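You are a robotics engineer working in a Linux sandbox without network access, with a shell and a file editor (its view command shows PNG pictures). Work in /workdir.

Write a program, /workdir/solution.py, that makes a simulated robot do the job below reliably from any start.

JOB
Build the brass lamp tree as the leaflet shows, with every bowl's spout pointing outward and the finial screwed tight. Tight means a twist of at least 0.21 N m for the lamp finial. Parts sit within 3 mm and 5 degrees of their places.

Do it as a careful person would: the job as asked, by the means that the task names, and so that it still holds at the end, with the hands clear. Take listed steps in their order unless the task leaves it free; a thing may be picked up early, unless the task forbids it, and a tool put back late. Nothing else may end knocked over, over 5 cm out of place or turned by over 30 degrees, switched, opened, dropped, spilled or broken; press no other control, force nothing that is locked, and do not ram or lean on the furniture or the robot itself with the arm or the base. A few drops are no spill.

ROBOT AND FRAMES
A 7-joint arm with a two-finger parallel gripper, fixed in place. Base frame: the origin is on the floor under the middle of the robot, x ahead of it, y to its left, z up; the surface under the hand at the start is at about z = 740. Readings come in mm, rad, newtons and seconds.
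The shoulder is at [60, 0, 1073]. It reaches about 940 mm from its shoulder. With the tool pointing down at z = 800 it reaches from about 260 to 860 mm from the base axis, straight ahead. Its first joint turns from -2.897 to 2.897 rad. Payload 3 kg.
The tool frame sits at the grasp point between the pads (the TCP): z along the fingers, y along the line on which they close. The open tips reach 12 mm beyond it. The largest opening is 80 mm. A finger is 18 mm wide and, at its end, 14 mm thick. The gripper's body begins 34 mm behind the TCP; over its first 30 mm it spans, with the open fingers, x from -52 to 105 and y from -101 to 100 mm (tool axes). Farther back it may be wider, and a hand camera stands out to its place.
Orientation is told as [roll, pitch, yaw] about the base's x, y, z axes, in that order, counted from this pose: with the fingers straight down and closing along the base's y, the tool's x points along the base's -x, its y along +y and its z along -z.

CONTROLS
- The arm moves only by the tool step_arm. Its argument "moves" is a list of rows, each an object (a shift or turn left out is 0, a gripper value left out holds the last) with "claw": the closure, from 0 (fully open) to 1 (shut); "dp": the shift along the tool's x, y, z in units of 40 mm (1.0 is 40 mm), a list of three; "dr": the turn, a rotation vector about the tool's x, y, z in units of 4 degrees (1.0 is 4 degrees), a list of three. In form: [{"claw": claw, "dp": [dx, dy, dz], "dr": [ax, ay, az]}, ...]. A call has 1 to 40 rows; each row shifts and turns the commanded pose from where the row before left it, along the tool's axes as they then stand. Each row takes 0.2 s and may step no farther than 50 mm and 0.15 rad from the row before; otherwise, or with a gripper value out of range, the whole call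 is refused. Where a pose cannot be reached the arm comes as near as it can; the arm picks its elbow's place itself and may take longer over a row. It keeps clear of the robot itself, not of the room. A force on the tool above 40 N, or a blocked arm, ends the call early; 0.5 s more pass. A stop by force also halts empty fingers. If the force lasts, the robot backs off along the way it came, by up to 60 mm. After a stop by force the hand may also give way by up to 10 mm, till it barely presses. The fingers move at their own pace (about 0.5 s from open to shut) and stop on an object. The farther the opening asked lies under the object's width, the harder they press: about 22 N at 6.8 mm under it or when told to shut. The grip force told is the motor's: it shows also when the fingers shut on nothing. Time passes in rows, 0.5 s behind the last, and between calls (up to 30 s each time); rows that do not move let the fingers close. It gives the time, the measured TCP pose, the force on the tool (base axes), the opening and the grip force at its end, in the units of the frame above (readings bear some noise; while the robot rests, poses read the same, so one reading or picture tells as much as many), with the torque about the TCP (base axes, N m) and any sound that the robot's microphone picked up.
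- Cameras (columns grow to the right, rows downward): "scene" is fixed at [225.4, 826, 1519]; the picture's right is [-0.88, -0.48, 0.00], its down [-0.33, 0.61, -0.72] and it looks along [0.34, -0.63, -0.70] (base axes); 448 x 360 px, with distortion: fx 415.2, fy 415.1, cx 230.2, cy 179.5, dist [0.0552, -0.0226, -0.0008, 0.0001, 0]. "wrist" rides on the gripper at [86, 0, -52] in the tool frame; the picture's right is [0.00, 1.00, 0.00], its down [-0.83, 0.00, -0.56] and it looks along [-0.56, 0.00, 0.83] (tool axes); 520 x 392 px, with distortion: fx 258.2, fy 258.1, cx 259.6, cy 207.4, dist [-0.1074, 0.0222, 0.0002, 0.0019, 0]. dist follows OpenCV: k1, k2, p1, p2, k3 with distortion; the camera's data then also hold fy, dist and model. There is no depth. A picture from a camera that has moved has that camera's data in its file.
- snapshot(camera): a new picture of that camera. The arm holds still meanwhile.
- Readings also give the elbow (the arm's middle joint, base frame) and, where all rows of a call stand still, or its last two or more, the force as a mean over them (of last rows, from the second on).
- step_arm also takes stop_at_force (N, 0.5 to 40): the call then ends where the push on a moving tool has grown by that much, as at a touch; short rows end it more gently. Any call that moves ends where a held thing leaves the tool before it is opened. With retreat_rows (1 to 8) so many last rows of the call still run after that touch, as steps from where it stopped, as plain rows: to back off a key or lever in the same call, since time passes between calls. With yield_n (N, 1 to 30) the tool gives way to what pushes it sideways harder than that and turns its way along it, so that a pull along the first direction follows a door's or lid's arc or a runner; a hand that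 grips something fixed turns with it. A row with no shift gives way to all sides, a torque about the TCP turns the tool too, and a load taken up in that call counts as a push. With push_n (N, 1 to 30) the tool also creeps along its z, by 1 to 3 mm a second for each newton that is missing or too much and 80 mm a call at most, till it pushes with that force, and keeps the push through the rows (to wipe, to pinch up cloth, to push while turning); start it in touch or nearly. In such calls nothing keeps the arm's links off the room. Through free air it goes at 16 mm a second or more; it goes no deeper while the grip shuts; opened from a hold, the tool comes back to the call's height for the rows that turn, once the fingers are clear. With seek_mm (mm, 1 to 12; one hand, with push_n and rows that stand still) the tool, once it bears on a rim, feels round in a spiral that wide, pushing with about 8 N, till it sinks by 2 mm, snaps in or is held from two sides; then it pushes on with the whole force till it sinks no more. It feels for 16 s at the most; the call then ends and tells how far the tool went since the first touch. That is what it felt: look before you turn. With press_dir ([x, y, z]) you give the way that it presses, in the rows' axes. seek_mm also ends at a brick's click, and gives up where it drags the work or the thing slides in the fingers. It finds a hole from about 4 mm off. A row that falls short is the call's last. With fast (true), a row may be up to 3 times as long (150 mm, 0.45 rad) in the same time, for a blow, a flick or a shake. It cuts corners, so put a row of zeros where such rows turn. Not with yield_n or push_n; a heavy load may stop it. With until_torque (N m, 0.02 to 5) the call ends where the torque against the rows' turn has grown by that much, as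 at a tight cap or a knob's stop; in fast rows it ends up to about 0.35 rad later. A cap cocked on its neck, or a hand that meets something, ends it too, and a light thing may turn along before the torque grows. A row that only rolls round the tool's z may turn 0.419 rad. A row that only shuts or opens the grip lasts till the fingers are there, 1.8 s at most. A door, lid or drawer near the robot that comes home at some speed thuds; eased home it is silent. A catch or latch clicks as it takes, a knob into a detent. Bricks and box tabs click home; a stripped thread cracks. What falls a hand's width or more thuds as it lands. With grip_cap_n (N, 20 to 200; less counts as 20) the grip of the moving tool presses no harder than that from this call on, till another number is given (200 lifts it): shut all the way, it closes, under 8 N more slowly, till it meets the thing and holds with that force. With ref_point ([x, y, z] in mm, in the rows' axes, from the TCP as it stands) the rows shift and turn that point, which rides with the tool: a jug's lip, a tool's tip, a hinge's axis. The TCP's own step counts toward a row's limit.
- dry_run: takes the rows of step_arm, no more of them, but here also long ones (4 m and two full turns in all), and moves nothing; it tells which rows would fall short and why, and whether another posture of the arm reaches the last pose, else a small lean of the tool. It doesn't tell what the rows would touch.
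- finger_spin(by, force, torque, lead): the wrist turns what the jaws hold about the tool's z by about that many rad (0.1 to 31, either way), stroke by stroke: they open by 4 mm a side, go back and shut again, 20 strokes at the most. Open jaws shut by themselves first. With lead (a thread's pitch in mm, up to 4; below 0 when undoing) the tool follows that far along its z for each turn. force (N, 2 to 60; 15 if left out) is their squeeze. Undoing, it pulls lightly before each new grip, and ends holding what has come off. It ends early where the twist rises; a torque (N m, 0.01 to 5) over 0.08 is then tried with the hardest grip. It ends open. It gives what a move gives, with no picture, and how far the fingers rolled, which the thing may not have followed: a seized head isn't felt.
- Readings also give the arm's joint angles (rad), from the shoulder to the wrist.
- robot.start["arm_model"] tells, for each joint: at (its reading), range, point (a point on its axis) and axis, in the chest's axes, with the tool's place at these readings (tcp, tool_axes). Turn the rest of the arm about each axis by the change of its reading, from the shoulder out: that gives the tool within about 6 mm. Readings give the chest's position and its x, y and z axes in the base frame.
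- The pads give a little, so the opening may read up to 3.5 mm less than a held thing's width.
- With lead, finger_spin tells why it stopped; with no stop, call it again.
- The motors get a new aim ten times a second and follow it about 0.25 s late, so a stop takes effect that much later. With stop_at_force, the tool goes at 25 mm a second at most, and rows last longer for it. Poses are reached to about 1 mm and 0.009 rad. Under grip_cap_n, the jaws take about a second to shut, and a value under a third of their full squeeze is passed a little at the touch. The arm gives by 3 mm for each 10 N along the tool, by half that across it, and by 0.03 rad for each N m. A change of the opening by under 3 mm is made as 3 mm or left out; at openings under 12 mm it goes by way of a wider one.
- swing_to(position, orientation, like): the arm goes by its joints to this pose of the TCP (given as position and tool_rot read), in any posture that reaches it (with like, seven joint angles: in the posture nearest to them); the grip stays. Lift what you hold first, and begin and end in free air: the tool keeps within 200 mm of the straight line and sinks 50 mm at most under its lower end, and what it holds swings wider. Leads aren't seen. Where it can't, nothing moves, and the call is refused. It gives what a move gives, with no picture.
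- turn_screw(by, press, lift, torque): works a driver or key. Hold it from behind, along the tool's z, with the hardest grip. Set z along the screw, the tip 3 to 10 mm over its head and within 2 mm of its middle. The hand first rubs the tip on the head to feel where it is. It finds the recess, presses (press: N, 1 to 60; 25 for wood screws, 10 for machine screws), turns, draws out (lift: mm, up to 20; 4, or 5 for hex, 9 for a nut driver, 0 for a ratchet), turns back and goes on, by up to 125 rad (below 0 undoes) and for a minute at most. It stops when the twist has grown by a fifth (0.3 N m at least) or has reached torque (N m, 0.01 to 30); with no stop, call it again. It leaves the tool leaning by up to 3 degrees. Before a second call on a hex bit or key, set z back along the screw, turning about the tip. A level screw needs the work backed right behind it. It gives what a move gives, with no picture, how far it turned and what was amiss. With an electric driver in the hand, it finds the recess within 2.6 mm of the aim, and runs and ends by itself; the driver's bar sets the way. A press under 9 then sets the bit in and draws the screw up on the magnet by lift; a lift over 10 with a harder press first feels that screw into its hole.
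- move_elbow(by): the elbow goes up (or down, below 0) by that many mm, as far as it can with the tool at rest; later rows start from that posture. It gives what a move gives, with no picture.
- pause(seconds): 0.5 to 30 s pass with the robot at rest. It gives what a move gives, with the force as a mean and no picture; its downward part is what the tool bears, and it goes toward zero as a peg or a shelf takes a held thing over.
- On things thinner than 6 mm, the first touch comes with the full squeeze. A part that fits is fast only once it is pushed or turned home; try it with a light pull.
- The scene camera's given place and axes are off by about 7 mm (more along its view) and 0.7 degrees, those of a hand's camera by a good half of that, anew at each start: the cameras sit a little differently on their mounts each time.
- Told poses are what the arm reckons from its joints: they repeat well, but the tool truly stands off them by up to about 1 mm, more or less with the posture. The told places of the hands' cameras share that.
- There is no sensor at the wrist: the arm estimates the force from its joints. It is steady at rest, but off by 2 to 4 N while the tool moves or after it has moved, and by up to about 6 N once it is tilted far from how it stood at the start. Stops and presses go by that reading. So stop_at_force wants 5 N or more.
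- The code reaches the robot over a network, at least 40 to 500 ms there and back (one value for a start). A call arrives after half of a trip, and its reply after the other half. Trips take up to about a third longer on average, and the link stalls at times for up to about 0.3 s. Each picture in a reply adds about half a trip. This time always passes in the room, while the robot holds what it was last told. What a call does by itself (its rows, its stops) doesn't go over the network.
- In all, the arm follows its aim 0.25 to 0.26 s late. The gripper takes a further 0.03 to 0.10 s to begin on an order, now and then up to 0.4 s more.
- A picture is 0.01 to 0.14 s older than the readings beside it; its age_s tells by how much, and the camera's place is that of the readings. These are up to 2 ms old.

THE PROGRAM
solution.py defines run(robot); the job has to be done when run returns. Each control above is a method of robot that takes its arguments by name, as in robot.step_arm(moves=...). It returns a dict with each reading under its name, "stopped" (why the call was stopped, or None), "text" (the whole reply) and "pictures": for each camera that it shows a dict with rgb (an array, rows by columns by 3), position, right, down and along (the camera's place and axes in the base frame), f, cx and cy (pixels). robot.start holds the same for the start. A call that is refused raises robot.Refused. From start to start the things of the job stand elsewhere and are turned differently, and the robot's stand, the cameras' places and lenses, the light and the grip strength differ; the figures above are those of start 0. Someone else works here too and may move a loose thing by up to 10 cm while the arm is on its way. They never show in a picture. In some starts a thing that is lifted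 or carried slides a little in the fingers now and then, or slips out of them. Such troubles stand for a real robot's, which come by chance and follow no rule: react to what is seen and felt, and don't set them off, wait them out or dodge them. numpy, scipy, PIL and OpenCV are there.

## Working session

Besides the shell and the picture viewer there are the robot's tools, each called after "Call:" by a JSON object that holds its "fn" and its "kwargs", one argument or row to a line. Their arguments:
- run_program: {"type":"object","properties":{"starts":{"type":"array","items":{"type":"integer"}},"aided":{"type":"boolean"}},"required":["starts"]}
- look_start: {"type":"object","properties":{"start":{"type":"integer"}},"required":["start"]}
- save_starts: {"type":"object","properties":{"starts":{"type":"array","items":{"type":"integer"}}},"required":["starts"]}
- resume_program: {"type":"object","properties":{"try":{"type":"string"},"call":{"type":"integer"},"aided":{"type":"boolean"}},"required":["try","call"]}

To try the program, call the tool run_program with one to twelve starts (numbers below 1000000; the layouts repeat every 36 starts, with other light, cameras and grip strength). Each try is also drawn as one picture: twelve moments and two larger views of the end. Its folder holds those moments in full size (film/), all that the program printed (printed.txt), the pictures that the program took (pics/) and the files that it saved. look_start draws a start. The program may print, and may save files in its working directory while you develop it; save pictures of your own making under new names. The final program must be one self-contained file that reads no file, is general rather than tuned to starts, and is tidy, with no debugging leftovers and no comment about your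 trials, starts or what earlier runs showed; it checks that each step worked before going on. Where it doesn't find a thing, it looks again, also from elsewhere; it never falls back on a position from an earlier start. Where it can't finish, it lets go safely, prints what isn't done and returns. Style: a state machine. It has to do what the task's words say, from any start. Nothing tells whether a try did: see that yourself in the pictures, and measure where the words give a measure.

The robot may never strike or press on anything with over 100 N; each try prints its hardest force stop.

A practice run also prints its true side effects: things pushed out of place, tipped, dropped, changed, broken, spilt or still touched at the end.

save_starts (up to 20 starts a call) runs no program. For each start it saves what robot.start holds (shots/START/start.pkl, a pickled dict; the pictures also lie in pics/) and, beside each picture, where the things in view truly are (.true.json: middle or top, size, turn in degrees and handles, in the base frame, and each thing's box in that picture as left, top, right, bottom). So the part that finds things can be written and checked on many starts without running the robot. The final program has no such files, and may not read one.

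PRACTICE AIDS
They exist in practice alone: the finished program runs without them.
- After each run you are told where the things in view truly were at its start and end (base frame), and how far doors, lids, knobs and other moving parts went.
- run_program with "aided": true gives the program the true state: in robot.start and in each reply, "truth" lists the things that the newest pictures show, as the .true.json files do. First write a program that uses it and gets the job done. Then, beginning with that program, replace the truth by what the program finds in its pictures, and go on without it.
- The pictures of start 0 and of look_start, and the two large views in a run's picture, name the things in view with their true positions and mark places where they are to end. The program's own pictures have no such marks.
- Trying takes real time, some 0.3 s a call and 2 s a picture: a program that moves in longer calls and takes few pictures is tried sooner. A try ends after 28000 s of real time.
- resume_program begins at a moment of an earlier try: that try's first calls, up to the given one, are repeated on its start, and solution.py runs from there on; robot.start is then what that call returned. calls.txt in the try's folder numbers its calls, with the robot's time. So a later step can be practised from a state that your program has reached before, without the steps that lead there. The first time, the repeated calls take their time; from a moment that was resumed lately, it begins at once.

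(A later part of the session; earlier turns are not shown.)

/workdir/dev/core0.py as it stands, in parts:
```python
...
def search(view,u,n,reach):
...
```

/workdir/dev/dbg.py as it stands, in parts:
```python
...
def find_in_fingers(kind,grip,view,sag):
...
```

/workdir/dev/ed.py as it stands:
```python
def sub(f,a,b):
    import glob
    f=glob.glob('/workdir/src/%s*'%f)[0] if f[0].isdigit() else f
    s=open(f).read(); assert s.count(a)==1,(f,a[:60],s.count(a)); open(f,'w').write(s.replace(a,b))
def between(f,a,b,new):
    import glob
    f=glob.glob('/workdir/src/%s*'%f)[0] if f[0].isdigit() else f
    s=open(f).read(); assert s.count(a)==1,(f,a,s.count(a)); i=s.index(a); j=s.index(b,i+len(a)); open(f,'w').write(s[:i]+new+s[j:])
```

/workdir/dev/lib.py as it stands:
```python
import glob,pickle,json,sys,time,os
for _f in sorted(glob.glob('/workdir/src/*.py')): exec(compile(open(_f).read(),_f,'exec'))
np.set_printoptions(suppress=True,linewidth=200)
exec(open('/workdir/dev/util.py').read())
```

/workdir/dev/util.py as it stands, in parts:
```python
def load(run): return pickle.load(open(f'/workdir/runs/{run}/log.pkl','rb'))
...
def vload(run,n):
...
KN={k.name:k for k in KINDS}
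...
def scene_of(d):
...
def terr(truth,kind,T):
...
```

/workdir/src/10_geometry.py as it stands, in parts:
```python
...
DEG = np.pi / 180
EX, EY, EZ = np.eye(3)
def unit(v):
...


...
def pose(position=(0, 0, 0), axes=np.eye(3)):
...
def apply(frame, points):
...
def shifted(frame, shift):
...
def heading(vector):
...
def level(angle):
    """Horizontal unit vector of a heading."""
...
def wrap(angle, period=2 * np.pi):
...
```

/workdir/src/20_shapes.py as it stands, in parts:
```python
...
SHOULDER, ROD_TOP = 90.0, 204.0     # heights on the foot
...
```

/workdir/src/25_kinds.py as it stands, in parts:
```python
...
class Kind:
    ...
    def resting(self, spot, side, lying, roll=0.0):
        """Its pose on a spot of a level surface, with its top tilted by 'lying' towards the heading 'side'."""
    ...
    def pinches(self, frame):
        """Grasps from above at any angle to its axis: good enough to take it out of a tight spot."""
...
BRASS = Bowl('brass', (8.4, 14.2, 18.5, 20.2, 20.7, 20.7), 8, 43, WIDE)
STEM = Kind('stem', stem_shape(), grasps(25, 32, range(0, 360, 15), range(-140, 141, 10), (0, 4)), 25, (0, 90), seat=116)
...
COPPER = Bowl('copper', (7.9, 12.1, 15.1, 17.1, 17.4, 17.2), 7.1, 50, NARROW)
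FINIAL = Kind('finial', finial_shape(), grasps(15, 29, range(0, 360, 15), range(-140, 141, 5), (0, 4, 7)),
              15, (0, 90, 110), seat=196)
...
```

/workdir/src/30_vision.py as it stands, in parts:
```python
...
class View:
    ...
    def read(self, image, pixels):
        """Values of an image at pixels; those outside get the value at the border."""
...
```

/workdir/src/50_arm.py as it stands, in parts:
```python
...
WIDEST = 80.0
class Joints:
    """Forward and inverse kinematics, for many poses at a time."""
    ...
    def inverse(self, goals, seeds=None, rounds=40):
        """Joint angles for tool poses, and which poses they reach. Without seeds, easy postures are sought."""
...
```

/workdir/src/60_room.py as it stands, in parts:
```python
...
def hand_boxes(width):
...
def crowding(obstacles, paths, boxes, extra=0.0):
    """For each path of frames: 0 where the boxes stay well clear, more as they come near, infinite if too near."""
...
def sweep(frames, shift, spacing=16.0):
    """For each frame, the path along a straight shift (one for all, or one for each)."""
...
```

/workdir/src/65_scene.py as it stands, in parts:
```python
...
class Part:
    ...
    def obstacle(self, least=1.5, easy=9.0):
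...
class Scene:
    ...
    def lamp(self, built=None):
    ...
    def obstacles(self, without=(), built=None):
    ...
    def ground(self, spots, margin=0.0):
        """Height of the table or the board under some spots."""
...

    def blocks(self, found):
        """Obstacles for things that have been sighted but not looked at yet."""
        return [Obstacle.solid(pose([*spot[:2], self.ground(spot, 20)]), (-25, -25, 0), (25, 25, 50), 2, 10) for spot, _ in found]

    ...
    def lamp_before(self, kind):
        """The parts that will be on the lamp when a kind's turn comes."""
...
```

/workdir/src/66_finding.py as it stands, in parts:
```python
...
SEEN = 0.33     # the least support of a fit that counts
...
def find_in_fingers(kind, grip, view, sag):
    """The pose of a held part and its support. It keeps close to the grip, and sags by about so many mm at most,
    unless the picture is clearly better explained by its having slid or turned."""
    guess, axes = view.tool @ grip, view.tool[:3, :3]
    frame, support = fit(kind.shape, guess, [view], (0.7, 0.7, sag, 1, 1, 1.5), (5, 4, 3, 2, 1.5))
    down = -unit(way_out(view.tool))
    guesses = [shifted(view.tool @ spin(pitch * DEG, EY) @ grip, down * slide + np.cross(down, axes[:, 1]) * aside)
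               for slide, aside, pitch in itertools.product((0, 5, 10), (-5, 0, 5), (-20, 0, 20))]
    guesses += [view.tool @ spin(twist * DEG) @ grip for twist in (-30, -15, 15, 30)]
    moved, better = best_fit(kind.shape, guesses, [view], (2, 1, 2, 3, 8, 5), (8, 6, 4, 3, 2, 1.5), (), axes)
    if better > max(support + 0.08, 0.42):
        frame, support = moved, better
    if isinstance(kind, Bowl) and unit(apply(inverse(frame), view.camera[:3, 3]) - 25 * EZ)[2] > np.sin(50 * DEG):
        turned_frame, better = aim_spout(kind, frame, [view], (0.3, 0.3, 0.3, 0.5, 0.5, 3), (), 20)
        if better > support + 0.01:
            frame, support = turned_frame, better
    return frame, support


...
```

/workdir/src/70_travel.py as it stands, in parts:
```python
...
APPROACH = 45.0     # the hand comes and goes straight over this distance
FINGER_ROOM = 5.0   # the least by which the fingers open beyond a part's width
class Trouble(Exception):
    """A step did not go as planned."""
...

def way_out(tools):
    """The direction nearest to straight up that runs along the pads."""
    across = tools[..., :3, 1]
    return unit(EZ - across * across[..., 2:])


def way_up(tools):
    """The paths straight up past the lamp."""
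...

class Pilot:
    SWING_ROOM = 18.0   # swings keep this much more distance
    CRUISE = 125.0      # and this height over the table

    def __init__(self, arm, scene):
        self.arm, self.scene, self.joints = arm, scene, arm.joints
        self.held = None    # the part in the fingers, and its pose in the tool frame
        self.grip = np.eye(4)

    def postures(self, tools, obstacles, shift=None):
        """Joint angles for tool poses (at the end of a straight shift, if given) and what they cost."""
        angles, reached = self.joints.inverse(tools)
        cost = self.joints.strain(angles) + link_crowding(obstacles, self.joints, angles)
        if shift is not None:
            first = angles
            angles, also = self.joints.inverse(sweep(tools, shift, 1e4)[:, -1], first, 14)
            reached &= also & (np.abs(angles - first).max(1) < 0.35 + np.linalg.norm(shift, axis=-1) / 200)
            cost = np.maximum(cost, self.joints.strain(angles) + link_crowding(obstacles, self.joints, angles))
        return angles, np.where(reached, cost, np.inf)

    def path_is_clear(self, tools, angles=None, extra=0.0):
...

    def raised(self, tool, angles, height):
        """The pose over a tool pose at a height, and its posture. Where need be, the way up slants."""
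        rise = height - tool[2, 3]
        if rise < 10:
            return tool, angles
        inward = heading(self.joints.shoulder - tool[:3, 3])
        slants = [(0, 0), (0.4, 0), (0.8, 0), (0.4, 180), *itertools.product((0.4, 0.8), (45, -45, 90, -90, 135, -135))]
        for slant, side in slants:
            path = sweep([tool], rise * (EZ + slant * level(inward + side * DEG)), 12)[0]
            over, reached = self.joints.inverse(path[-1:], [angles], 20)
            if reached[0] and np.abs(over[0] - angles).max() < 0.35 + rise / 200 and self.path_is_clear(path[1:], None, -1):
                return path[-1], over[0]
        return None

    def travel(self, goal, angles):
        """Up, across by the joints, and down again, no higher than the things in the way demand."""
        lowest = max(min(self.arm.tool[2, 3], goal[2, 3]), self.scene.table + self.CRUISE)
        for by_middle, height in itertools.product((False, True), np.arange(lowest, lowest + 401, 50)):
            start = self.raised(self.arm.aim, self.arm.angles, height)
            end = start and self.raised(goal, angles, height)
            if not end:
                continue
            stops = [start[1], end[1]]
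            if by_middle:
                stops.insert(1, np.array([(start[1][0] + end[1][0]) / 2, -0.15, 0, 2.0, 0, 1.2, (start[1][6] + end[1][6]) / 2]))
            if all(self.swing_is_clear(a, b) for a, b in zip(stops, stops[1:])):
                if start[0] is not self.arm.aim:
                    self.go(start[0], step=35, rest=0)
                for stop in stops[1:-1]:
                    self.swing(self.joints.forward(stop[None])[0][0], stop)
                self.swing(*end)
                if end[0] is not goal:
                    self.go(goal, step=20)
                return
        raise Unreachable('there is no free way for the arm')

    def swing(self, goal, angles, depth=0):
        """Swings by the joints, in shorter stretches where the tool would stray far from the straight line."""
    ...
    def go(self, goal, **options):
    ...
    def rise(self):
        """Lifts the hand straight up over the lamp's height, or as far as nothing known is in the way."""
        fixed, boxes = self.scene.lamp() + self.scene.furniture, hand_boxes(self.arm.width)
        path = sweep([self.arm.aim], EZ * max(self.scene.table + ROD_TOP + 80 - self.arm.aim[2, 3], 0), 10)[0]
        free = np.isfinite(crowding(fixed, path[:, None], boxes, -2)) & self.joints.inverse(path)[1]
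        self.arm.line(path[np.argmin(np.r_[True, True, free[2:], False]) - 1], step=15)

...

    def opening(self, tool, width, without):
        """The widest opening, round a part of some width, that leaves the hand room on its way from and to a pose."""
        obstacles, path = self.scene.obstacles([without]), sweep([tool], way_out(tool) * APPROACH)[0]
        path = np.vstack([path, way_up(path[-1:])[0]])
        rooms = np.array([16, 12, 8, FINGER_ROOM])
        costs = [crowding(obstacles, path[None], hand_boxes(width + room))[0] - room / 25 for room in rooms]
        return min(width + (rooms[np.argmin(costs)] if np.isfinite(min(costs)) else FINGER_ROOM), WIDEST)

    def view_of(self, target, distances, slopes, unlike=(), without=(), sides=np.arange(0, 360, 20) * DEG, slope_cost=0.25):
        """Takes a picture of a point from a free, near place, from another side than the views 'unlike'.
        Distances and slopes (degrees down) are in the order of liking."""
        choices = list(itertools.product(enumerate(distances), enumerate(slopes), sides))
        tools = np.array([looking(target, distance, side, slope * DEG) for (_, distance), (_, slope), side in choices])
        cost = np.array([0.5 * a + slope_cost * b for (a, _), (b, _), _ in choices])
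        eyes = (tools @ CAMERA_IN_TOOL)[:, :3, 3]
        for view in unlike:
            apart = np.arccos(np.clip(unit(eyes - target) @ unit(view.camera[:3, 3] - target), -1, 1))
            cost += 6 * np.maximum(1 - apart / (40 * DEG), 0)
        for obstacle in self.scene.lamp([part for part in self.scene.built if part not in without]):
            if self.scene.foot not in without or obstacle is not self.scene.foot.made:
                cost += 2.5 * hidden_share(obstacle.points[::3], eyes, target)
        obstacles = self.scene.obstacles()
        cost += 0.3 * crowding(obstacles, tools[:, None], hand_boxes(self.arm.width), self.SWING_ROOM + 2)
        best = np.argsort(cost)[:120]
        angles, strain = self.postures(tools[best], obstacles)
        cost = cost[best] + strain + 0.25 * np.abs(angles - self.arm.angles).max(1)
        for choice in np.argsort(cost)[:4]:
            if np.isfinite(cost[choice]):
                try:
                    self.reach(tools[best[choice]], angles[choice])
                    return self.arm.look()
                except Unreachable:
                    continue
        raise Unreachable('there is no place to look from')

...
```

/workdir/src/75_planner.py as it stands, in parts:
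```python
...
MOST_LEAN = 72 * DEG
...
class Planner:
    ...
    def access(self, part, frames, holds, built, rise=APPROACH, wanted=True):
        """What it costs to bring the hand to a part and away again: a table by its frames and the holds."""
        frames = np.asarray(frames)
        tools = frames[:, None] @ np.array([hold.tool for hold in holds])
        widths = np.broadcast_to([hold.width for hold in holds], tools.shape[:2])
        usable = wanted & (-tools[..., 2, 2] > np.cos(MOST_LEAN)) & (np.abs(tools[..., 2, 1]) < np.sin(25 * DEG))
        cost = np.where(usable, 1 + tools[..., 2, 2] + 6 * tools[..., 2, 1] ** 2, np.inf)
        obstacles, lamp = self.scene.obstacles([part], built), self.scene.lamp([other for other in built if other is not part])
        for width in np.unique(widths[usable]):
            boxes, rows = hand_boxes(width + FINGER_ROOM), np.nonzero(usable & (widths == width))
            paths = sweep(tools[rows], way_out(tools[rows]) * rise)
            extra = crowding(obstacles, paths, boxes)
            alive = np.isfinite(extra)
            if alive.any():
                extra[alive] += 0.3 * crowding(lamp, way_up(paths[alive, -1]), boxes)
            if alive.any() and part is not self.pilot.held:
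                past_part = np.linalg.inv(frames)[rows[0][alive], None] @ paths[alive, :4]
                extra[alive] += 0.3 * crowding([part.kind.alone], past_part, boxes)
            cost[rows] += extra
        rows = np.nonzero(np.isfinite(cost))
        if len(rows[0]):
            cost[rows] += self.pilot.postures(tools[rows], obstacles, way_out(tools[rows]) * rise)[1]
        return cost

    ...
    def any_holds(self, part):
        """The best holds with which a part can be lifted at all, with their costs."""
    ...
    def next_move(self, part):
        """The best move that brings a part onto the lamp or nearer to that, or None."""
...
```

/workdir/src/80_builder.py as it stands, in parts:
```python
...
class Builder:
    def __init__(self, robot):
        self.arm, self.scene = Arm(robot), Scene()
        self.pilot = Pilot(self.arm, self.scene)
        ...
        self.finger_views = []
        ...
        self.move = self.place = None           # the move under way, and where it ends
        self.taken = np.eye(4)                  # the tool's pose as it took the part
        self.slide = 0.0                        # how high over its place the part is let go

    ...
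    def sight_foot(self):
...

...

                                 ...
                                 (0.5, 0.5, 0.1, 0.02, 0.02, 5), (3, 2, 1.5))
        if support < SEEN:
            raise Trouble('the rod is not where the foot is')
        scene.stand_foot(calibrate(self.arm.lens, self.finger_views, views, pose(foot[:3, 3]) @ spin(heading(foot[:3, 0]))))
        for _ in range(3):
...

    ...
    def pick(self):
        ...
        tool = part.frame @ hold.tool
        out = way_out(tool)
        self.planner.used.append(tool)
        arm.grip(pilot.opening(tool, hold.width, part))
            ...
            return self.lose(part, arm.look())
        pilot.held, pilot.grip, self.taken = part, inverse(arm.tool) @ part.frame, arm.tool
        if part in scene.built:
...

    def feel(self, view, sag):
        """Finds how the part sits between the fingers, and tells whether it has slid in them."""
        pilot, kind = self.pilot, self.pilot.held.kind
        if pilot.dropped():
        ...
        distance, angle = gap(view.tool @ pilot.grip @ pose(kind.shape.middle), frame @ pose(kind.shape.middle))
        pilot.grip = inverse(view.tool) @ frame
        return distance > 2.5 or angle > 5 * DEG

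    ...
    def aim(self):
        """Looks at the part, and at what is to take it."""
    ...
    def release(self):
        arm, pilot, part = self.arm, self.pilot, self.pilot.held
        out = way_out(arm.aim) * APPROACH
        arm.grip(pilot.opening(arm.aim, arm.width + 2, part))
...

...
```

View /workdir/v/a.png

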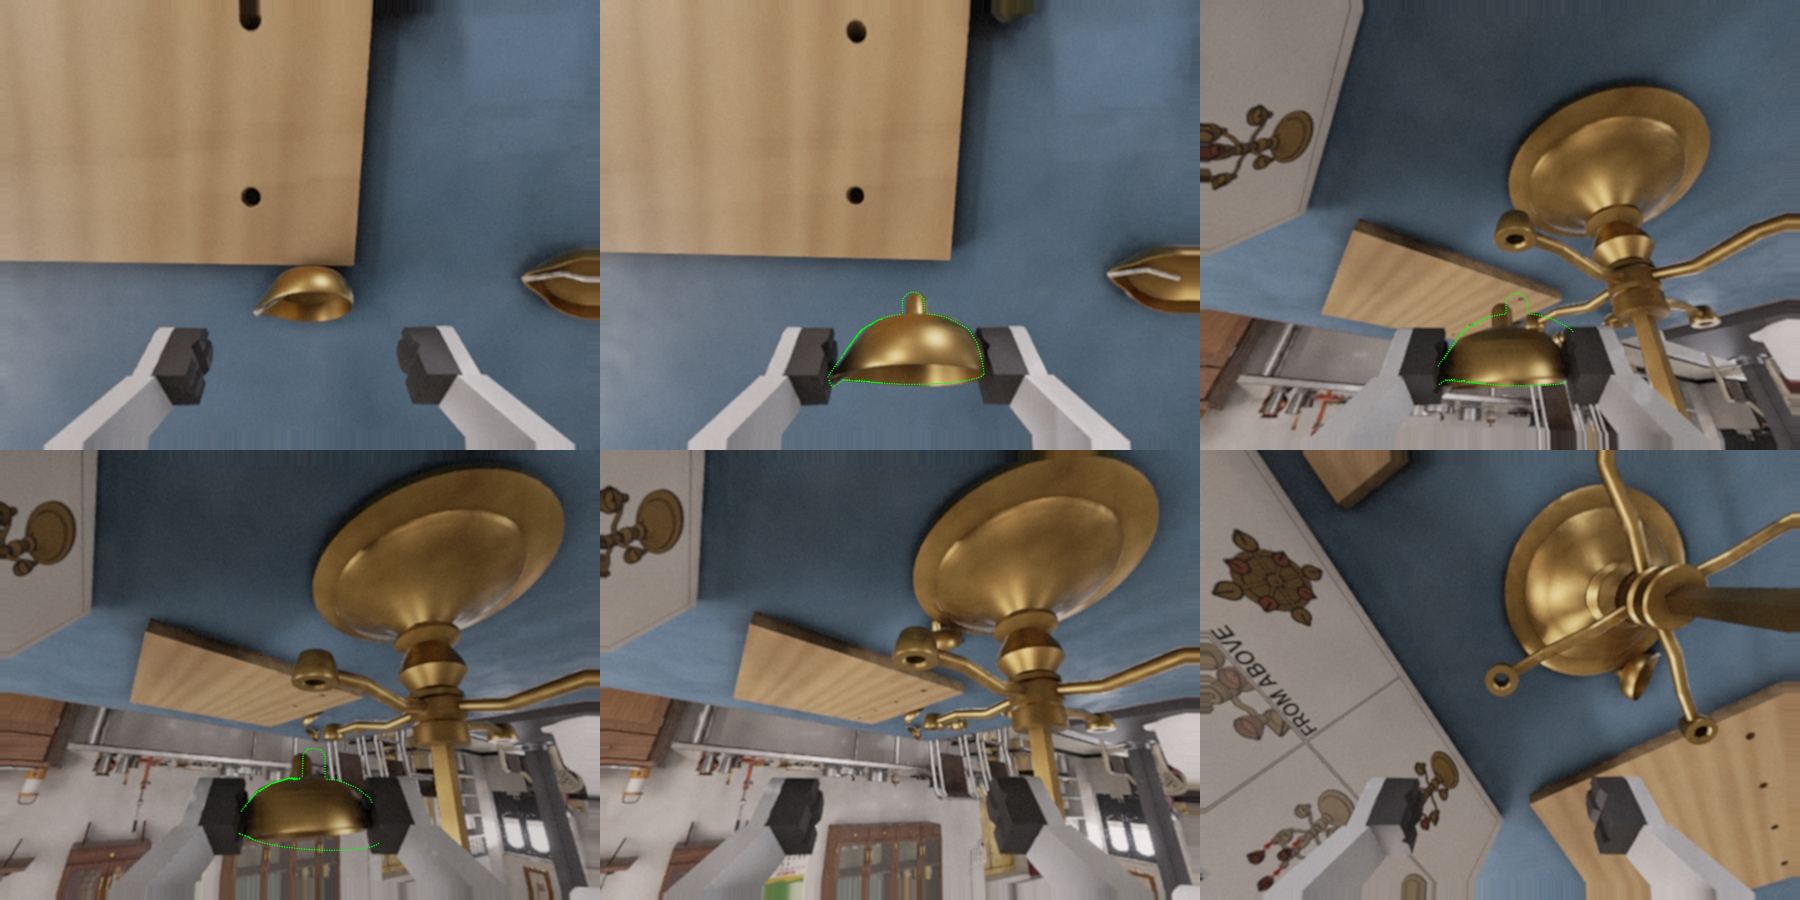

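```bash
cd /workdir/dev; cat > m4.py <<'EOF'
import re,glob
rows=[]
for f in sorted(glob.glob('/workdir/runs/02[5-9]_start*/log.txt')+glob.glob('/workdir/runs/030_start*/log.txt')):
    L=open(f).read().split('\n'); cur=None
    for l in L:
        m=re.search(r'(brass|copper) bowl \[.* t([\d.]+)@.*cost ([\d.]+) L(\S+) w(\d+) own ([\d.]+) to (\w+)',l)
        if re.search(r' cost .* own ',l):
            cur=dict(run=f.split('/')[-2],t=l.split()[0],metal=m[1],tilt=float(m[2]),w=int(m[5]),own=float(m[6]),to=m[7],ev=[]) if m else None
            if cur: rows.append(cur)
        elif cur is not None:
            if '!!' in l: cur['ev'].append(l.split('!!')[1][10:50])
            if 'left the tool' in l: cur['ev'].append('LEFT')
            if 'seek' in l or 'since the first touch' in l: cur['ev'].append('seek')
            if 'lamp v' in l and 'False' in l: cur['ev'].append('MISSING')
            m=re.search(r'feel v\d+ d\[(.*)\] r\[(.*)\] s([\d.]+)',l)
            if m:
                d=sum(float(x)**2 for x in m[1].split())**.5; r=sum(float(x)**2 for x in m[2].split())**.5
                if d>2.5 or r>5 or float(m[3])<.42: cur['ev'].append('slid%.0f/%.0f s%s'%(d,r,m[3]))
            if re.search(r'c\d+ (choose|survey)',l): cur=None
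for lo,hi in((0,.5),(.5,1.2),(1.2,2),(2,2.5),(2.5,9)):
    r=[x for x in rows if lo<=x['own']<hi]; print('own',lo,hi,'n',len(r),'with events',sum(bool(x['ev']) for x in r))
for x in rows:
    if x['ev'] and (x['own']>=1.2 or 'MISSING' in x['ev'] or any('turned' in e for e in x['ev'])) or x['own']>=2.5: print(x['run'],x['t'],x['metal'],'t%.0f w%d own %.1f'%(x['tilt'],x['w'],x['own']),x['to'],x['ev'])
EOF
python m4.py | cut -c1-170
```

```text
own 0 0.5 n 286 with events 26
own 0.5 1.2 n 47 with events 9
own 1.2 2 n 8 with events 4
own 2 2.5 n 17 with events 9
own 2.5 9 n 21 with events 11
025_start0 839 copper t50 w32 own 3.6 table ['slid1/0 s0.15', 'the copper bowl has turned in the finger']
025_start13 346 brass t0 w42 own 0.0 lamp ['MISSING']
025_start13 397 brass t0 w42 own 0.7 lamp ['slid1/1 s0.39', 'MISSING']
025_start13 1201 copper t0 w42 own 2.9 lamp []
026_start0 1300 copper t50 w32 own 3.6 table ['slid1/0 s0.12', 'the copper bowl has turned in the finger']
026_start1 1223 copper t49 w42 own 3.0 lamp []
026_start10 577 copper t49 w34 own 2.7 table ['slid1/15 s0.54']
026_start10 1080 copper t49 w38 own 2.1 table ['slid1/1 s0.17', 'the copper bowl has turned in the finger', 'LEFT', "the arm was stopped on its way')"]
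026_start2 739 copper t50 w34 own 4.3 table []
026_start2 829 copper t50 w34 own 4.3 table []
026_start2 874 copper t50 w36 own 1.3 lamp ["there is no place for the copper bowl')"]
026_start2 997 copper t51 w36 own 1.3 lamp ['LEFT', "the arm was stopped on its way')"]
026_start2 1113 copper t49 w36 own 1.1 lamp ['slid1/14 s0.18', 'the copper bowl has turned in the finger']
026_start9 1843 copper t0 w38 own 2.1 lamp ['slid5/5 s0.47', "there is no place for the copper bowl')"]
029_start106 709 copper t0 w38 own 2.2 lamp ['slid4/16 s0.63']
029_start75 418 brass t42 w48 own 2.4 table ['slid1/6 s0.22', 'the brass bowl has turned in the fingers']
029_start86 816 copper t48 w40 own 2.7 table []
029_start86 994 copper t47 w40 own 3.1 lamp ['slid3/22 s0.47']
029_start86 1098 copper t0 w40 own 2.9 lamp []
029_start87 819 copper t0 w36 own 1.4 lamp ['slid3/3 s0.48']
029_start88 846 copper t48 w32 own 2.2 table ["there is no place for the copper bowl')"]
029_start94 806 copper t50 w40 own 3.2 lamp ['slid4/12 s0.52', 'slid2/8 s0.69']
030_start118 1063 copper t87 w40 own 3.2 lamp []
030_start118 1166 copper t48 w34 own 3.4 table []
030_start118 1206 copper t50 w34 own 2.3 table ['slid1/18 s0.60']
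030_start125 803 brass t43 w50 own 3.0 lamp ['slid3/16 s0.47', 'slid0/0 s0.35', 'seek', 'MISSING', 'MISSING']
030_start125 914 brass t42 w42 own 2.1 table ['LEFT', "the arm was stopped on its way')"]
030_start125 1043 brass t44 w42 own 2.8 table ['slid0/1 s0.08', 'the brass bowl has turned in the fingers']
030_start127 479 brass t44 w48 own 2.4 table ['slid0/0 s0.20', 'the brass bowl has turned in the fingers']
030_start127 631 brass t40 w42 own 1.6 lamp ['slid2/8 s0.71']
030_start128 699 copper t0 w38 own 2.2 lamp ['slid1/6 s0.32', 'the copper bowl has turned in the finger']
030_start132 389 brass t44 w50 own 3.1 lamp ['slid1/1 s0.41']
030_start132 830 copper t50 w40 own 3.4 lamp ['slid2/20 s0.26', 'the copper bowl has turned in the finger']
030_start136 808 copper t47 w34 own 3.1 table ['slid1/8 s0.59']
030_start137 474 brass t44 w50 own 3.1 lamp []
030_start137 562 brass t41 w48 own 3.2 lamp ['slid1/11 s0.24', 'the brass bowl has turned in the fingers']
030_start137 691 brass t43 w50 own 3.0 lamp []
```

```bash
cd /workdir/dev; cat > m5.py <<'EOF'
from lib import *
import re
out=[]
for f in sorted(glob.glob('/workdir/runs/%s_start*/log.txt'%sys.argv[1])):
    run=f.split('/')[-2]; w0=None
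    for m in re.finditer(r'feel v(\d+) d\[(.*)\] r\[(.*)\] s([\d.]+)',open(f).read()):
        n,s=int(m[1]),float(m[4]); d=np.linalg.norm([float(x) for x in m[2].split()]); r=np.linalg.norm([float(x) for x in m[3].split()])
        D=pickle.load(open(f'/workdir/runs/{run}/v%03d.pkl'%n,'rb'))
        if D['state'] in('pick','adjust'): w0=D['width']
        dw=D['width']-w0
        if D['state']=='aim' and (s<0.45 or abs(dw)>1.2 or d>2.5 or r>5):
            v=vload(run,n); k=KN[D['held'][0]]; T,s2=find_in_fingers(k,D['held'][1],v,2); e=terr(D['truth'],k,T)
            print(run,n,k.name,'s%.2f dw%.1f slid %.1f/%.0f'%(s,dw,d,r),e and 'err %.1f yaw %.0f tilt %.0f/%.0f'%(np.linalg.norm(e[0]),e[1],e[2],e[3]),flush=True)
EOF
export OMP_NUM_THREADS=1; python m5.py 029 > /tmp/a.txt & python m5.py 030 > /tmp/b.txt; wait; cat /tmp/a.txt /tmp/b.txt | sort -t s -k4 | awk '{print}' | cut -c1-110
```

```text
030_start125 107 brass bowl s0.35 dw-7.8 slid 0.2/0 err 9.2 yaw -20 tilt 0/13
030_start132 59 brass bowl s0.41 dw0.0 slid 0.5/1 err 2.1 yaw -1 tilt 1/1
029_start86 66 brass bowl s0.42 dw0.0 slid 0.2/1 err 1.9 yaw 1 tilt 1/1
030_start127 87 brass bowl s0.44 dw0.0 slid 0.2/1 err 1.1 yaw -0 tilt 1/0
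030_start135 67 brass bowl s0.44 dw0.0 slid 0.4/1 err 1.9 yaw 0 tilt 1/0
029_start97 63 brass bowl s0.44 dw0.0 slid 0.5/1 err 1.8 yaw 1 tilt 0/0
030_start114 94 brass bowl s0.44 dw0.0 slid 0.7/1 err 1.6 yaw 1 tilt 1/0
030_start125 106 brass bowl s0.47 dw-7.8 slid 2.6/16 err 9.1 yaw -21 tilt 16/6
030_start126 69 brass bowl s0.54 dw-0.2 slid 0.6/6 err 2.5 yaw -1 tilt 1/1
029_start87 70 brass bowl s0.55 dw-0.2 slid 0.7/5 err 1.3 yaw -1 tilt 1/1
030_start131 72 brass bowl s0.56 dw0.0 slid 2.7/9 err 2.0 yaw 2 tilt 8/8
029_start83 72 wide cross s0.46 dw-0.2 slid 5.9/3 err 1.8 yaw -1 tilt 1/0
029_start106 55 wide cross s0.56 dw0.0 slid 4.6/2 err 1.5 yaw -0 tilt 1/2
029_start106 84 narrow cross s0.68 dw-0.2 slid 2.7/1 err 0.5 yaw -0 tilt 1/2
030_start118 155 copper bowl s0.43 dw0.0 slid 0.1/1 err 0.8 yaw -0 tilt 1/1
030_start132 139 copper bowl s0.44 dw0.0 slid 0.1/1 err 1.7 yaw -0 tilt 1/1
029_start80 85 copper bowl s0.43 dw0.0 slid 0.4/0 err 1.8 yaw -1 tilt 0/0
030_start137 137 copper bowl s0.44 dw0.0 slid 0.5/1 err 1.2 yaw 1 tilt 1/0
030_start137 133 copper bowl s0.44 dw0.0 slid 1.8/3 err 1.1 yaw -1 tilt 3/5
029_start94 85 copper bowl s0.69 dw0.0 slid 1.9/8 err 1.6 yaw 1 tilt 8/10
030_start118 87 copper bowl s0.74 dw0.0 slid 2.8/8 err 6.6 yaw -98 tilt 77/96
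029_start87 99 copper bowl s0.48 dw-0.5 slid 3.2/3 err 1.0 yaw 1 tilt 1/2
029_start106 116 finial s0.63 dw0.0 slid 3.4/3 err 1.0 yaw 0 tilt 3/5
030_start118 86 copper bowl s0.81 dw0.0 slid 7.5/12 err 3.8 yaw -87 tilt 80/91
```

```bash
cd /workdir; cp -r src /tmp/src_030; cat > dev/m6.py <<'EOF'
from lib import *
# parts dropped by the foot: how often is there a move, and can the pilot get there and away?
class A: pass
def trial(seed):
    rng=np.random.default_rng(seed)
    run=['029_start99','030_start125','030_start126','030_start131','030_start134'][seed%5]
    d=pickle.load(open(sorted(glob.glob(f'/workdir/runs/{run}/state_*.pkl'),key=lambda f:int(f.split('_')[-1][:-4]))[-1],'rb')); sc=scene_of(d); sc.loose=[]
    kind=[BRASS,BRASS,BRASS,COPPER,COPPER,STEM,FINIAL][seed%7]
    sc.built=sc.lamp_before(kind)
    if isinstance(kind,Bowl):
        seats=sc.seats(kind,sc.built); sc.built+=[Part(kind,seats[k].frame) for k in rng.permutation(4)[:rng.integers(0,4)]]
    foot=sc.foot.obstacle()
    while True:
        spot=sc.foot.frame[:3,3]+level(rng.uniform(0,7))*rng.uniform(80,135)
        T=kind.resting(spot,rng.uniform(0,7),kind.tilts[1] if kind is not FINIAL else kind.tilts[rng.integers(1,3)],rng.uniform(0,7) if kind.symmetry else 0)
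        P=apply(T,kind.shape.points)
        if np.linalg.norm((P-sc.foot.frame[:3,3])[:,:2],axis=1).min()>70 and sc.ground(P).max()<sc.table+1: break
    part=Part(kind,T); sc.loose=[part]
    a=A(); a.joints=Joints(d['start']); a.width=80; pil=Pilot(a,sc); pl=Planner(pil); t=time.time()
    m=pl.next_move(part); r=np.linalg.norm((part.middle-sc.foot.middle)[:2]); s='%d %s r%.0f a%.0f '%(seed,kind.name,r,wrap(heading(part.middle-sc.foot.middle)-heading(sc.foot.frame[:3,0]),np.pi/2)/DEG)
    if not m: return s+'NO MOVE %.0fs'%(time.time()-t)
    tool=T@m.hold.tool; out=pil.way_out(tool,sc.built) if hasattr(pil,'way_out') else way_out(tool)
    a.width=pil.opening(tool,m.hold.width,part); goal=shifted(tool,out*APPROACH); ang,c=pil.postures([goal],sc.obstacles())
    there=np.isfinite(c[0]) and any(pil.raised(goal,ang[0],sc.table+h) for h in (175,275,325))
    pil.held,pil.grip,a.width=part,inverse(m.hold.tool),m.hold.width; sc.loose=[]
    back=any(pil.raised(shifted(tool,out*55),ang[0],sc.table+h) for h in (175,275,325))
    return s+'cost %.1f own %.1f lean %.0f %s %s %.0fs'%(m.cost,m.hold.cost,np.arccos(-tool[2,2])/DEG*np.sign(tool[2,0]),'lamp' if m.places[0].base else 'table','OK' if there and back else 'NO WAY %s %s'%(there,back),time.time()-t)
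for seed in map(int,sys.argv[1:]): print(trial(seed),flush=True)
EOF
cd dev; export OMP_NUM_THREADS=1; python m6.py $(seq 0 2 69) > /tmp/a.txt 2>&1 & python m6.py $(seq 1 2 69) > /tmp/b.txt 2>&1; wait; cat /tmp/a.txt /tmp/b.txt > /tmp/before.txt; grep -c OK /tmp/before.txt; grep -v OK /tmp/before.txt | sort -n | cut -c1-70 | paste - - 
```

```text
26
2 brass bowl r88 a-13 cost 9.5 own 2.0 lean 36 table NO WAY True False	3 copper bowl r85 a-25 NO MOVE 3s
4 copper bowl r113 a-37 NO MOVE 3s	6 finial r99 a36 NO MOVE 3s
7 brass bowl r125 a34 NO MOVE 3s	10 copper bowl r126 a17 NO MOVE 3s
11 copper bowl r87 a29 NO MOVE 4s	12 stem r99 a13 NO MOVE 3s
13 finial r127 a-1 NO MOVE 3s	15 brass bowl r99 a29 NO MOVE 3s
17 copper bowl r100 a-15 NO MOVE 3s	18 copper bowl r133 a-45 NO MOVE 4s
19 stem r131 a9 NO MOVE 3s	20 finial r105 a33 NO MOVE 3s
21 brass bowl r85 a15 NO MOVE 4s	22 brass bowl r116 a-23 NO MOVE 3s
24 copper bowl r108 a-19 NO MOVE 4s	25 copper bowl r100 a8 NO MOVE 3s
26 stem r125 a16 NO MOVE 3s	27 finial r97 a41 NO MOVE 3s
29 brass bowl r101 a-2 cost 12.2 own 2.2 lean 35 table NO WAY True Fal	31 copper bowl r106 a0 NO MOVE 3s
32 copper bowl r118 a-19 NO MOVE 3s	33 stem r111 a10 NO MOVE 4s
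34 finial r128 a22 NO MOVE 3s	35 brass bowl r85 a31 NO MOVE 4s
37 brass bowl r119 a-31 NO MOVE 3s	38 copper bowl r115 a31 NO MOVE 3s
39 copper bowl r112 a-37 NO MOVE 3s	41 finial r122 a23 NO MOVE 2s
42 brass bowl r118 a16 NO MOVE 3s	44 brass bowl r89 a-41 NO MOVE 4s
45 copper bowl r108 a-23 NO MOVE 2s	48 finial r113 a-13 NO MOVE 3s
52 copper bowl r106 a31 NO MOVE 2s	54 stem r109 a20 NO MOVE 3s
57 brass bowl r104 a4 cost 11.4 own 2.7 lean 35 table NO WAY True Fals	58 brass bowl r95 a-44 NO MOVE 4s
59 copper bowl r101 a-23 NO MOVE 3s	62 finial r121 a6 NO MOVE 3s
63 brass bowl r108 a1 NO MOVE 4s	66 copper bowl r127 a10 NO MOVE 3s
67 copper bowl r96 a-32 NO MOVE 3s	69 finial r109 a-17 NO MOVE 3s
```

```bash
cd /workdir; cat > /tmp/e2.py <<'EOF'
exec(open('dev/ed.py').read())
between('70','def way_out(tools):','class Pilot:','''def up_the_pads(tools):
    """The direction nearest to straight up that runs along the pads."""
    across = tools[..., :3, 1]
    return unit(EZ - across * across[..., 2:])


''')
sub('66','down = -unit(way_out(view.tool))','down = -up_the_pads(view.tool)')
sub('70','''    def postures(self''','''    def way_out(self, tools, built):
        """The direction in which the hand leaves a grasp: upward, but straight back from under the parts on the lamp."""
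        under = self.scene.under_lamp(tools[..., :3, 3]) & bool(built)
        return np.where(under[..., None], -tools[..., :3, 2], up_the_pads(tools))

    def side_step(self, tools):
        """A level shift away from the lamp."""
        return 70 * unit((tools - self.scene.foot.frame)[..., :3, 3] * [1, 1, 0])

    def rising(self, tools, boxes, lamp, obstacles):
        """What it costs to rise past the lamp from some poses: straight up, or else after a side step."""
        cost = 0.3 * crowding(lamp, sweep(tools, 200 * EZ, 12), boxes)
        blocked = np.flatnonzero(np.isinf(cost) & self.scene.under_lamp(tools[:, :3, 3], 60))
        if len(blocked):
            steps = sweep(tools[blocked], self.side_step(tools[blocked]), 12)
            cost[blocked] = 4 + 0.3 * crowding(obstacles, np.concatenate([steps, sweep(steps[:, -1], 200 * EZ, 12)], 1), boxes)
        return cost

    def postures(self''')
between('70','    def raised(self','    def travel(self','''    def raised(self, tool, angles, height):
        """The corners of a way up from a tool pose to a height, and the posture at its end. Where need be,
        the way slants, or begins with a side step."""
        rise = height - tool[2, 3]
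        if rise < 10:
            return [tool], angles
        inward = heading(self.joints.shoulder - tool[:3, 3])
        starts = [[tool]] + ([[tool, shifted(tool, self.side_step(tool))]] if self.scene.built else [])
        slants = [(0, 0), (0.4, 0), (0.8, 0), (0.4, 180), *itertools.product((0.4, 0.8), (45, -45, 90, -90, 135, -135))]
        for (slant, side), start in itertools.product(slants, starts):
            corners = start + [shifted(start[-1], rise * (EZ + slant * level(inward + side * DEG)))]
            path = np.vstack([sweep([a], (b - a)[:3, 3], 12)[0, 1:] for a, b in zip(corners, corners[1:])])
            over, reached = self.joints.inverse(corners[1:], [angles] * len(start), 20)
            if reached.all() and np.abs(over - angles).max() < 0.35 + rise / 200 and self.path_is_clear(path, None, -1):
                return corners, over[-1]
        return None

''')
sub('70','''                if start[0] is not self.arm.aim:
                    self.go(start[0], step=35, rest=0)
''','''                for corner in start[0][1:]:
                    self.go(corner, step=35, rest=0)
''')
sub('70','''                self.swing(*end)
                if end[0] is not goal:
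                    self.go(goal, step=20)
''','''                self.swing(end[0][-1], end[1])
                for corner in end[0][-2::-1]:
                    self.go(corner, step=20)
''')
between('70','    def opening(self','    def view_of(self','''    def opening(self, tool, width, part):
        """The widest opening, round a part of some width, that leaves the hand room on its way from and to a pose."""
        obstacles = self.scene.obstacles([part])
        path = sweep([tool], self.way_out(tool, self.scene.built) * APPROACH)

        def cost(room):
            boxes = hand_boxes(width + room)
            return (crowding(obstacles, path, boxes) + self.rising(path[:, -1], boxes, obstacles, obstacles))[0] - room / 25

        return min(width + min((FINGER_ROOM, 8, 12, 16), key=cost), WIDEST)

''')
sub('70','''        fixed, boxes = self.scene.lamp()''','''        if self.scene.built and self.scene.under_lamp(self.arm.aim[:3, 3], 60):
            return
        fixed, boxes = self.scene.lamp()''')
sub('65','''    def blocks(self''','''    def under_lamp(self, spots, margin=0.0):
        """Which spots lie lower than the wide cross, within the reach of its bowls."""
        offsets = spots - self.foot.frame[:3, 3]
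        return (offsets[..., 2] < SHOULDER) & (np.linalg.norm(offsets[..., :2], axis=-1) < 150 + margin)

    def blocks(self''')
sub('75',"paths = sweep(tools[rows], way_out(tools[rows]) * rise)","paths = sweep(tools[rows], ways[rows])")
sub('75',"        for width in np.unique(widths[usable]):","        ways = self.pilot.way_out(tools, built) * rise\n        for width in np.unique(widths[usable]):")
sub('75',"extra[alive] += 0.3 * crowding(lamp, way_up(paths[alive, -1]), boxes)","extra[alive] += self.pilot.rising(paths[alive, -1], boxes, lamp, obstacles)")
sub('75',"obstacles, way_out(tools[rows]) * rise)[1]","obstacles, ways[rows])[1]")
sub('80',"out = way_out(tool)\n","out = pilot.way_out(tool, scene.built)\n")
sub('80',"out = way_out(arm.aim) * APPROACH","out = pilot.way_out(arm.aim, self.scene.built) * APPROACH")
sub('80','''        self.taken = np.eye(4)                  # the tool's pose as it took the part
''','''        self.taken, self.width = np.eye(4), 0   # the tool's pose as it took the part, and the opening since
''')
sub('80',"pilot.held, pilot.grip, self.taken = part, inverse(arm.tool) @ part.frame, arm.tool","pilot.held, pilot.grip, self.taken, self.width = part, inverse(arm.tool) @ part.frame, arm.tool, arm.width")
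sub('80','''        """Finds how the part sits between the fingers, and tells whether it has slid in them."""''','''        """Finds how the part sits between the fingers, and tells whether it has slid in them.
        If their opening has changed, only a very good fit will do."""''')
sub('80','''        if support < SEEN:
            raise Trouble('the %s has turned in the fingers' % kind.name)
''','''        if support < (SEEN if abs(view.width - self.width) < 2 else 0.55):
            raise Trouble('the %s has turned in the fingers' % kind.name)
''')
sub('80',"        pilot.grip = inverse(view.tool) @ frame\n","        pilot.grip, self.width = inverse(view.tool) @ frame, view.width\n")
EOF
python /tmp/e2.py; grep -n "way_out\|way_up" src/*.py | cut -c1-150
cd dev; export OMP_NUM_THREADS=1; python m6.py $(seq 0 2 69) > /tmp/a.txt 2>&1 & python m6.py $(seq 1 2 69) > /tmp/b.txt 2>&1; wait; cat /tmp/a.txt /tmp/b.txt > /tmp/after.txt; grep -c OK /tmp/after.txt; grep -v OK /tmp/after.txt | sort -n | cut -c1-80 | paste - - 
```

```text
src/70_travel.py:31:    def way_out(self, tools, built):
src/70_travel.py:188:        path = sweep([tool], self.way_out(tool, self.scene.built) * APPROACH)
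src/75_planner.py:35:        ways = self.pilot.way_out(tools, built) * rise
src/80_builder.py:187:        out = pilot.way_out(tool, scene.built)
src/80_builder.py:345:        out = pilot.way_out(arm.aim, self.scene.built) * APPROACH
50
4 copper bowl r113 a-37 NO MOVE 4s	7 brass bowl r125 a34 NO MOVE 3s
12 stem r99 a13 NO MOVE 3s	15 brass bowl r99 a29 NO MOVE 3s
22 brass bowl r116 a-23 NO MOVE 2s	25 copper bowl r100 a8 NO MOVE 3s
31 copper bowl r106 a0 NO MOVE 2s	32 copper bowl r118 a-19 NO MOVE 3s
33 stem r111 a10 NO MOVE 2s	34 finial r128 a22 NO MOVE 3s
37 brass bowl r119 a-31 NO MOVE 2s	41 finial r122 a23 NO MOVE 2s
42 brass bowl r118 a16 NO MOVE 3s	44 brass bowl r89 a-41 NO MOVE 3s
48 finial r113 a-13 NO MOVE 2s	52 copper bowl r106 a31 NO MOVE 2s
54 stem r109 a20 NO MOVE 2s	59 copper bowl r101 a-23 NO MOVE 3s
62 finial r121 a6 NO MOVE 3s	63 brass bowl r108 a1 NO MOVE 3s
```

```bash
cd /workdir/dev; python - <<'EOF'
import re
s=open('m6.py').read()
s=s.replace("    if not m: return s+'NO MOVE %.0fs'%(time.time()-t)","""    if not m:
        if os.environ.get('WHY'):
            holds=kind.holds+kind.pinches(T); tools=T@np.array([h.tool for h in holds]); w=np.array([h.width for h in holds])
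            ok=(-tools[:,2,2]>np.cos(MOST_LEAN))&(np.abs(tools[:,2,1])<np.sin(25*DEG)); s+='bear %.0f n%d '%(wrap(heading(part.middle-sc.foot.middle)-heading(sc.foot.middle))/DEG,ok.sum())
            for name,obs,L in (('table',sc.furniture[:1],45),('foot',sc.lamp([]),45),('lamp0',sc.lamp(),0),('lamp',sc.lamp(),45),('boards',sc.furniture[1:-1],45),('leaflet',sc.furniture[-1:],45)):
                for k in np.flatnonzero(ok): ok[k]=np.isfinite(crowding(obs,sweep(tools[k:k+1],pil.way_out(tools[k],sc.built)*L),hand_boxes(w[k]+5))[0])
                s+='%s %d '%(name,ok.sum())
            s+='any %d'%len(pl.any_holds(part)[0])
        return s+' NO MOVE %.0fs'%(time.time()-t)""")
open('m6.py','w').write(s)
EOF
export OMP_NUM_THREADS=1 WHY=1; python m6.py 4 7 12 15 22 25 31 32 33 34 > /tmp/a.txt 2>&1 & python m6.py 37 41 42 44 48 52 54 59 62 63 > /tmp/b.txt 2>&1; wait; cat /tmp/a.txt /tmp/b.txt; grep OK /tmp/after.txt | sort -n | cut -c1-70 | head -50 | paste - -
```

```text
4 copper bowl r113 a-37 bear 30 n3720 table 977 foot 376 lamp0 41 lamp 39 boards 34 leaflet 0 any 0 NO MOVE 25s
7 brass bowl r125 a34 bear -6 n3259 table 1001 foot 720 lamp0 208 lamp 208 boards 208 leaflet 0 any 0 NO MOVE 29s
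12 stem r99 a13 bear 64 n3642 table 981 foot 222 lamp0 0 lamp 0 boards 0 leaflet 0 any 0 NO MOVE 26s
15 brass bowl r99 a29 bear -82 n3154 table 937 foot 54 lamp0 0 lamp 0 boards 0 leaflet 0 any 0 NO MOVE 25s
22 brass bowl r116 a-23 bear 27 n3184 table 938 foot 507 lamp0 143 lamp 143 boards 137 leaflet 6 any 0 NO MOVE 28s
25 copper bowl r100 a8 bear 77 n3847 table 1003 foot 194 lamp0 0 lamp 0 boards 0 leaflet 0 any 0 NO MOVE 25s
31 copper bowl r106 a0 bear -91 n3649 table 1047 foot 571 lamp0 0 lamp 0 boards 0 leaflet 0 any 0 NO MOVE 25s
32 copper bowl r118 a-19 bear 121 n3721 table 988 foot 487 lamp0 34 lamp 34 boards 0 leaflet 0 any 0 NO MOVE 32s
33 stem r111 a10 bear 164 n3667 table 997 foot 330 lamp0 0 lamp 0 boards 0 leaflet 0 any 0 NO MOVE 29s
34 finial r128 a22 bear -1 n3422 table 669 foot 483 lamp0 43 lamp 43 boards 43 leaflet 0 any 0 NO MOVE 24s
37 brass bowl r119 a-31 bear 20 n3254 table 1038 foot 534 lamp0 44 lamp 43 boards 33 leaflet 0 any 0 NO MOVE 32s
41 finial r122 a23 bear 22 n3304 table 638 foot 358 lamp0 24 lamp 24 boards 24 leaflet 0 any 0 NO MOVE 24s
42 brass bowl r118 a16 bear -24 n3149 table 943 foot 569 lamp0 52 lamp 52 boards 52 leaflet 0 any 0 NO MOVE 31s
44 brass bowl r89 a-41 bear 26 n3260 table 944 foot 178 lamp0 52 lamp 52 boards 52 leaflet 0 any 0 NO MOVE 28s
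48 finial r113 a-13 bear 141 n3453 table 671 foot 256 lamp0 0 lamp 0 boards 0 leaflet 0 any 0 NO MOVE 25s
52 copper bowl r106 a31 bear -9 n3718 table 975 foot 385 lamp0 51 lamp 47 boards 47 leaflet 0 any 0 NO MOVE 33s
54 stem r109 a20 bear 86 n3680 table 981 foot 377 lamp0 9 lamp 9 boards 0 leaflet 0 any 0 NO MOVE 28s
59 copper bowl r101 a-23 bear 44 n3745 table 970 foot 338 lamp0 17 lamp 17 boards 6 leaflet 3 any 0 NO MOVE 29s
62 finial r121 a6 bear -124 n3460 table 700 foot 396 lamp0 0 lamp 0 boards 0 leaflet 0 any 0 NO MOVE 22s
63 brass bowl r108 a1 bear 65 n3205 table 927 foot 553 lamp0 0 lamp 0 boards 0 leaflet 0 any 0 NO MOVE 22s
0 brass bowl r125 a18 cost 4.6 own 3.1 lean 14 lamp OK 1s	1 brass bowl r97 a21 cost 10.2 own 2.8 lean 27 table OK 9s
2 brass bowl r88 a-13 cost 8.7 own 2.4 lean 35 table OK 10s	3 copper bowl r85 a-25 cost 11.7 own 3.7 lean 45 table OK 8s
5 stem r124 a-26 cost 8.0 own 2.0 lean -25 table OK 7s	6 finial r99 a36 cost 10.5 own 3.2 lean 45 table OK 8s
8 brass bowl r123 a-40 cost 7.3 own 2.0 lean 25 table OK 6s	9 brass bowl r123 a-8 cost 3.5 own 0.3 lean 43 lamp OK 1s
10 copper bowl r126 a17 cost 16.0 own 3.2 lean 25 table OK 7s	11 copper bowl r87 a29 cost 14.4 own 2.6 lean -27 table OK 7s
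13 finial r127 a-1 cost 11.9 own 3.0 lean 27 table OK 12s	14 brass bowl r127 a32 cost 1.0 own 0.7 lean 33 lamp OK 1s
16 brass bowl r99 a38 cost 10.4 own 2.0 lean -15 table OK 8s	17 copper bowl r100 a-15 cost 15.1 own 2.0 lean 36 table OK 10s
18 copper bowl r133 a-45 cost 15.1 own 3.4 lean 46 table OK 8s	19 stem r131 a9 cost 6.1 own 0.3 lean 30 lamp OK 1s
20 finial r105 a33 cost 10.2 own 2.3 lean 45 table OK 9s	21 brass bowl r85 a15 cost 7.4 own 2.0 lean 35 table OK 7s
23 brass bowl r116 a-32 cost 7.5 own 2.0 lean -18 table OK 9s	24 copper bowl r108 a-19 cost 3.2 own 1.3 lean -30 lamp OK 0s
26 stem r125 a16 cost 14.5 own 3.1 lean 35 table OK 5s	27 finial r97 a41 cost 9.0 own 2.1 lean 45 table OK 6s
28 brass bowl r132 a3 cost 6.8 own 1.4 lean 17 lamp OK 0s	29 brass bowl r101 a-2 cost 12.0 own 2.2 lean 35 table OK 6s
30 brass bowl r123 a-21 cost 3.7 own 1.4 lean 7 lamp OK 1s	35 brass bowl r85 a31 cost 8.7 own 2.1 lean -25 table OK 5s
36 brass bowl r118 a-18 cost 2.1 own 0.8 lean -23 lamp OK 0s	38 copper bowl r115 a31 cost 9.5 own 3.3 lean 35 table OK 8s
39 copper bowl r112 a-37 cost 11.2 own 2.0 lean 45 table OK 7s	40 stem r118 a34 cost 7.6 own 2.0 lean -15 table OK 5s
43 brass bowl r126 a20 cost 7.4 own 2.1 lean 11 table OK 7s	45 copper bowl r108 a-23 cost 9.8 own 2.0 lean -27 table OK 15s
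46 copper bowl r131 a-20 cost 12.8 own 3.3 lean 35 table OK 5s	47 stem r121 a-31 cost 8.1 own 2.0 lean -15 table OK 5s
49 brass bowl r114 a-2 cost 10.4 own 2.0 lean 25 table OK 9s	50 brass bowl r134 a-39 cost 11.1 own 2.5 lean -11 table OK 6s
51 brass bowl r120 a-36 cost 7.9 own 2.0 lean 25 table OK 4s	53 copper bowl r131 a-35 cost 12.1 own 2.1 lean -15 table OK 6s
55 finial r128 a-15 cost 10.1 own 3.0 lean -25 table OK 7s	56 brass bowl r120 a34 cost 8.1 own 3.6 lean -17 lamp OK 5s
57 brass bowl r104 a4 cost 11.3 own 2.7 lean 35 table OK 10s	58 brass bowl r95 a-44 cost 8.2 own 2.0 lean -25 table OK 3s
60 copper bowl r134 a33 cost 9.6 own 2.0 lean 18 table OK 8s	61 stem r122 a-29 cost 7.9 own 2.0 lean -15 table OK 6s
64 brass bowl r123 a43 cost 7.8 own 2.0 lean -11 table OK 9s	65 brass bowl r127 a-19 cost 7.8 own 2.0 lean 18 table OK 9s
66 copper bowl r127 a10 cost 11.3 own 2.9 lean 27 table OK 7s	67 copper bowl r96 a-32 cost 2.3 own 0.3 lean 50 lamp OK 1s
68 stem r127 a26 cost 8.2 own 2.0 lean -15 table OK 5s	69 finial r109 a-17 cost 10.1 own 3.1 lean -25 table OK 12s
```

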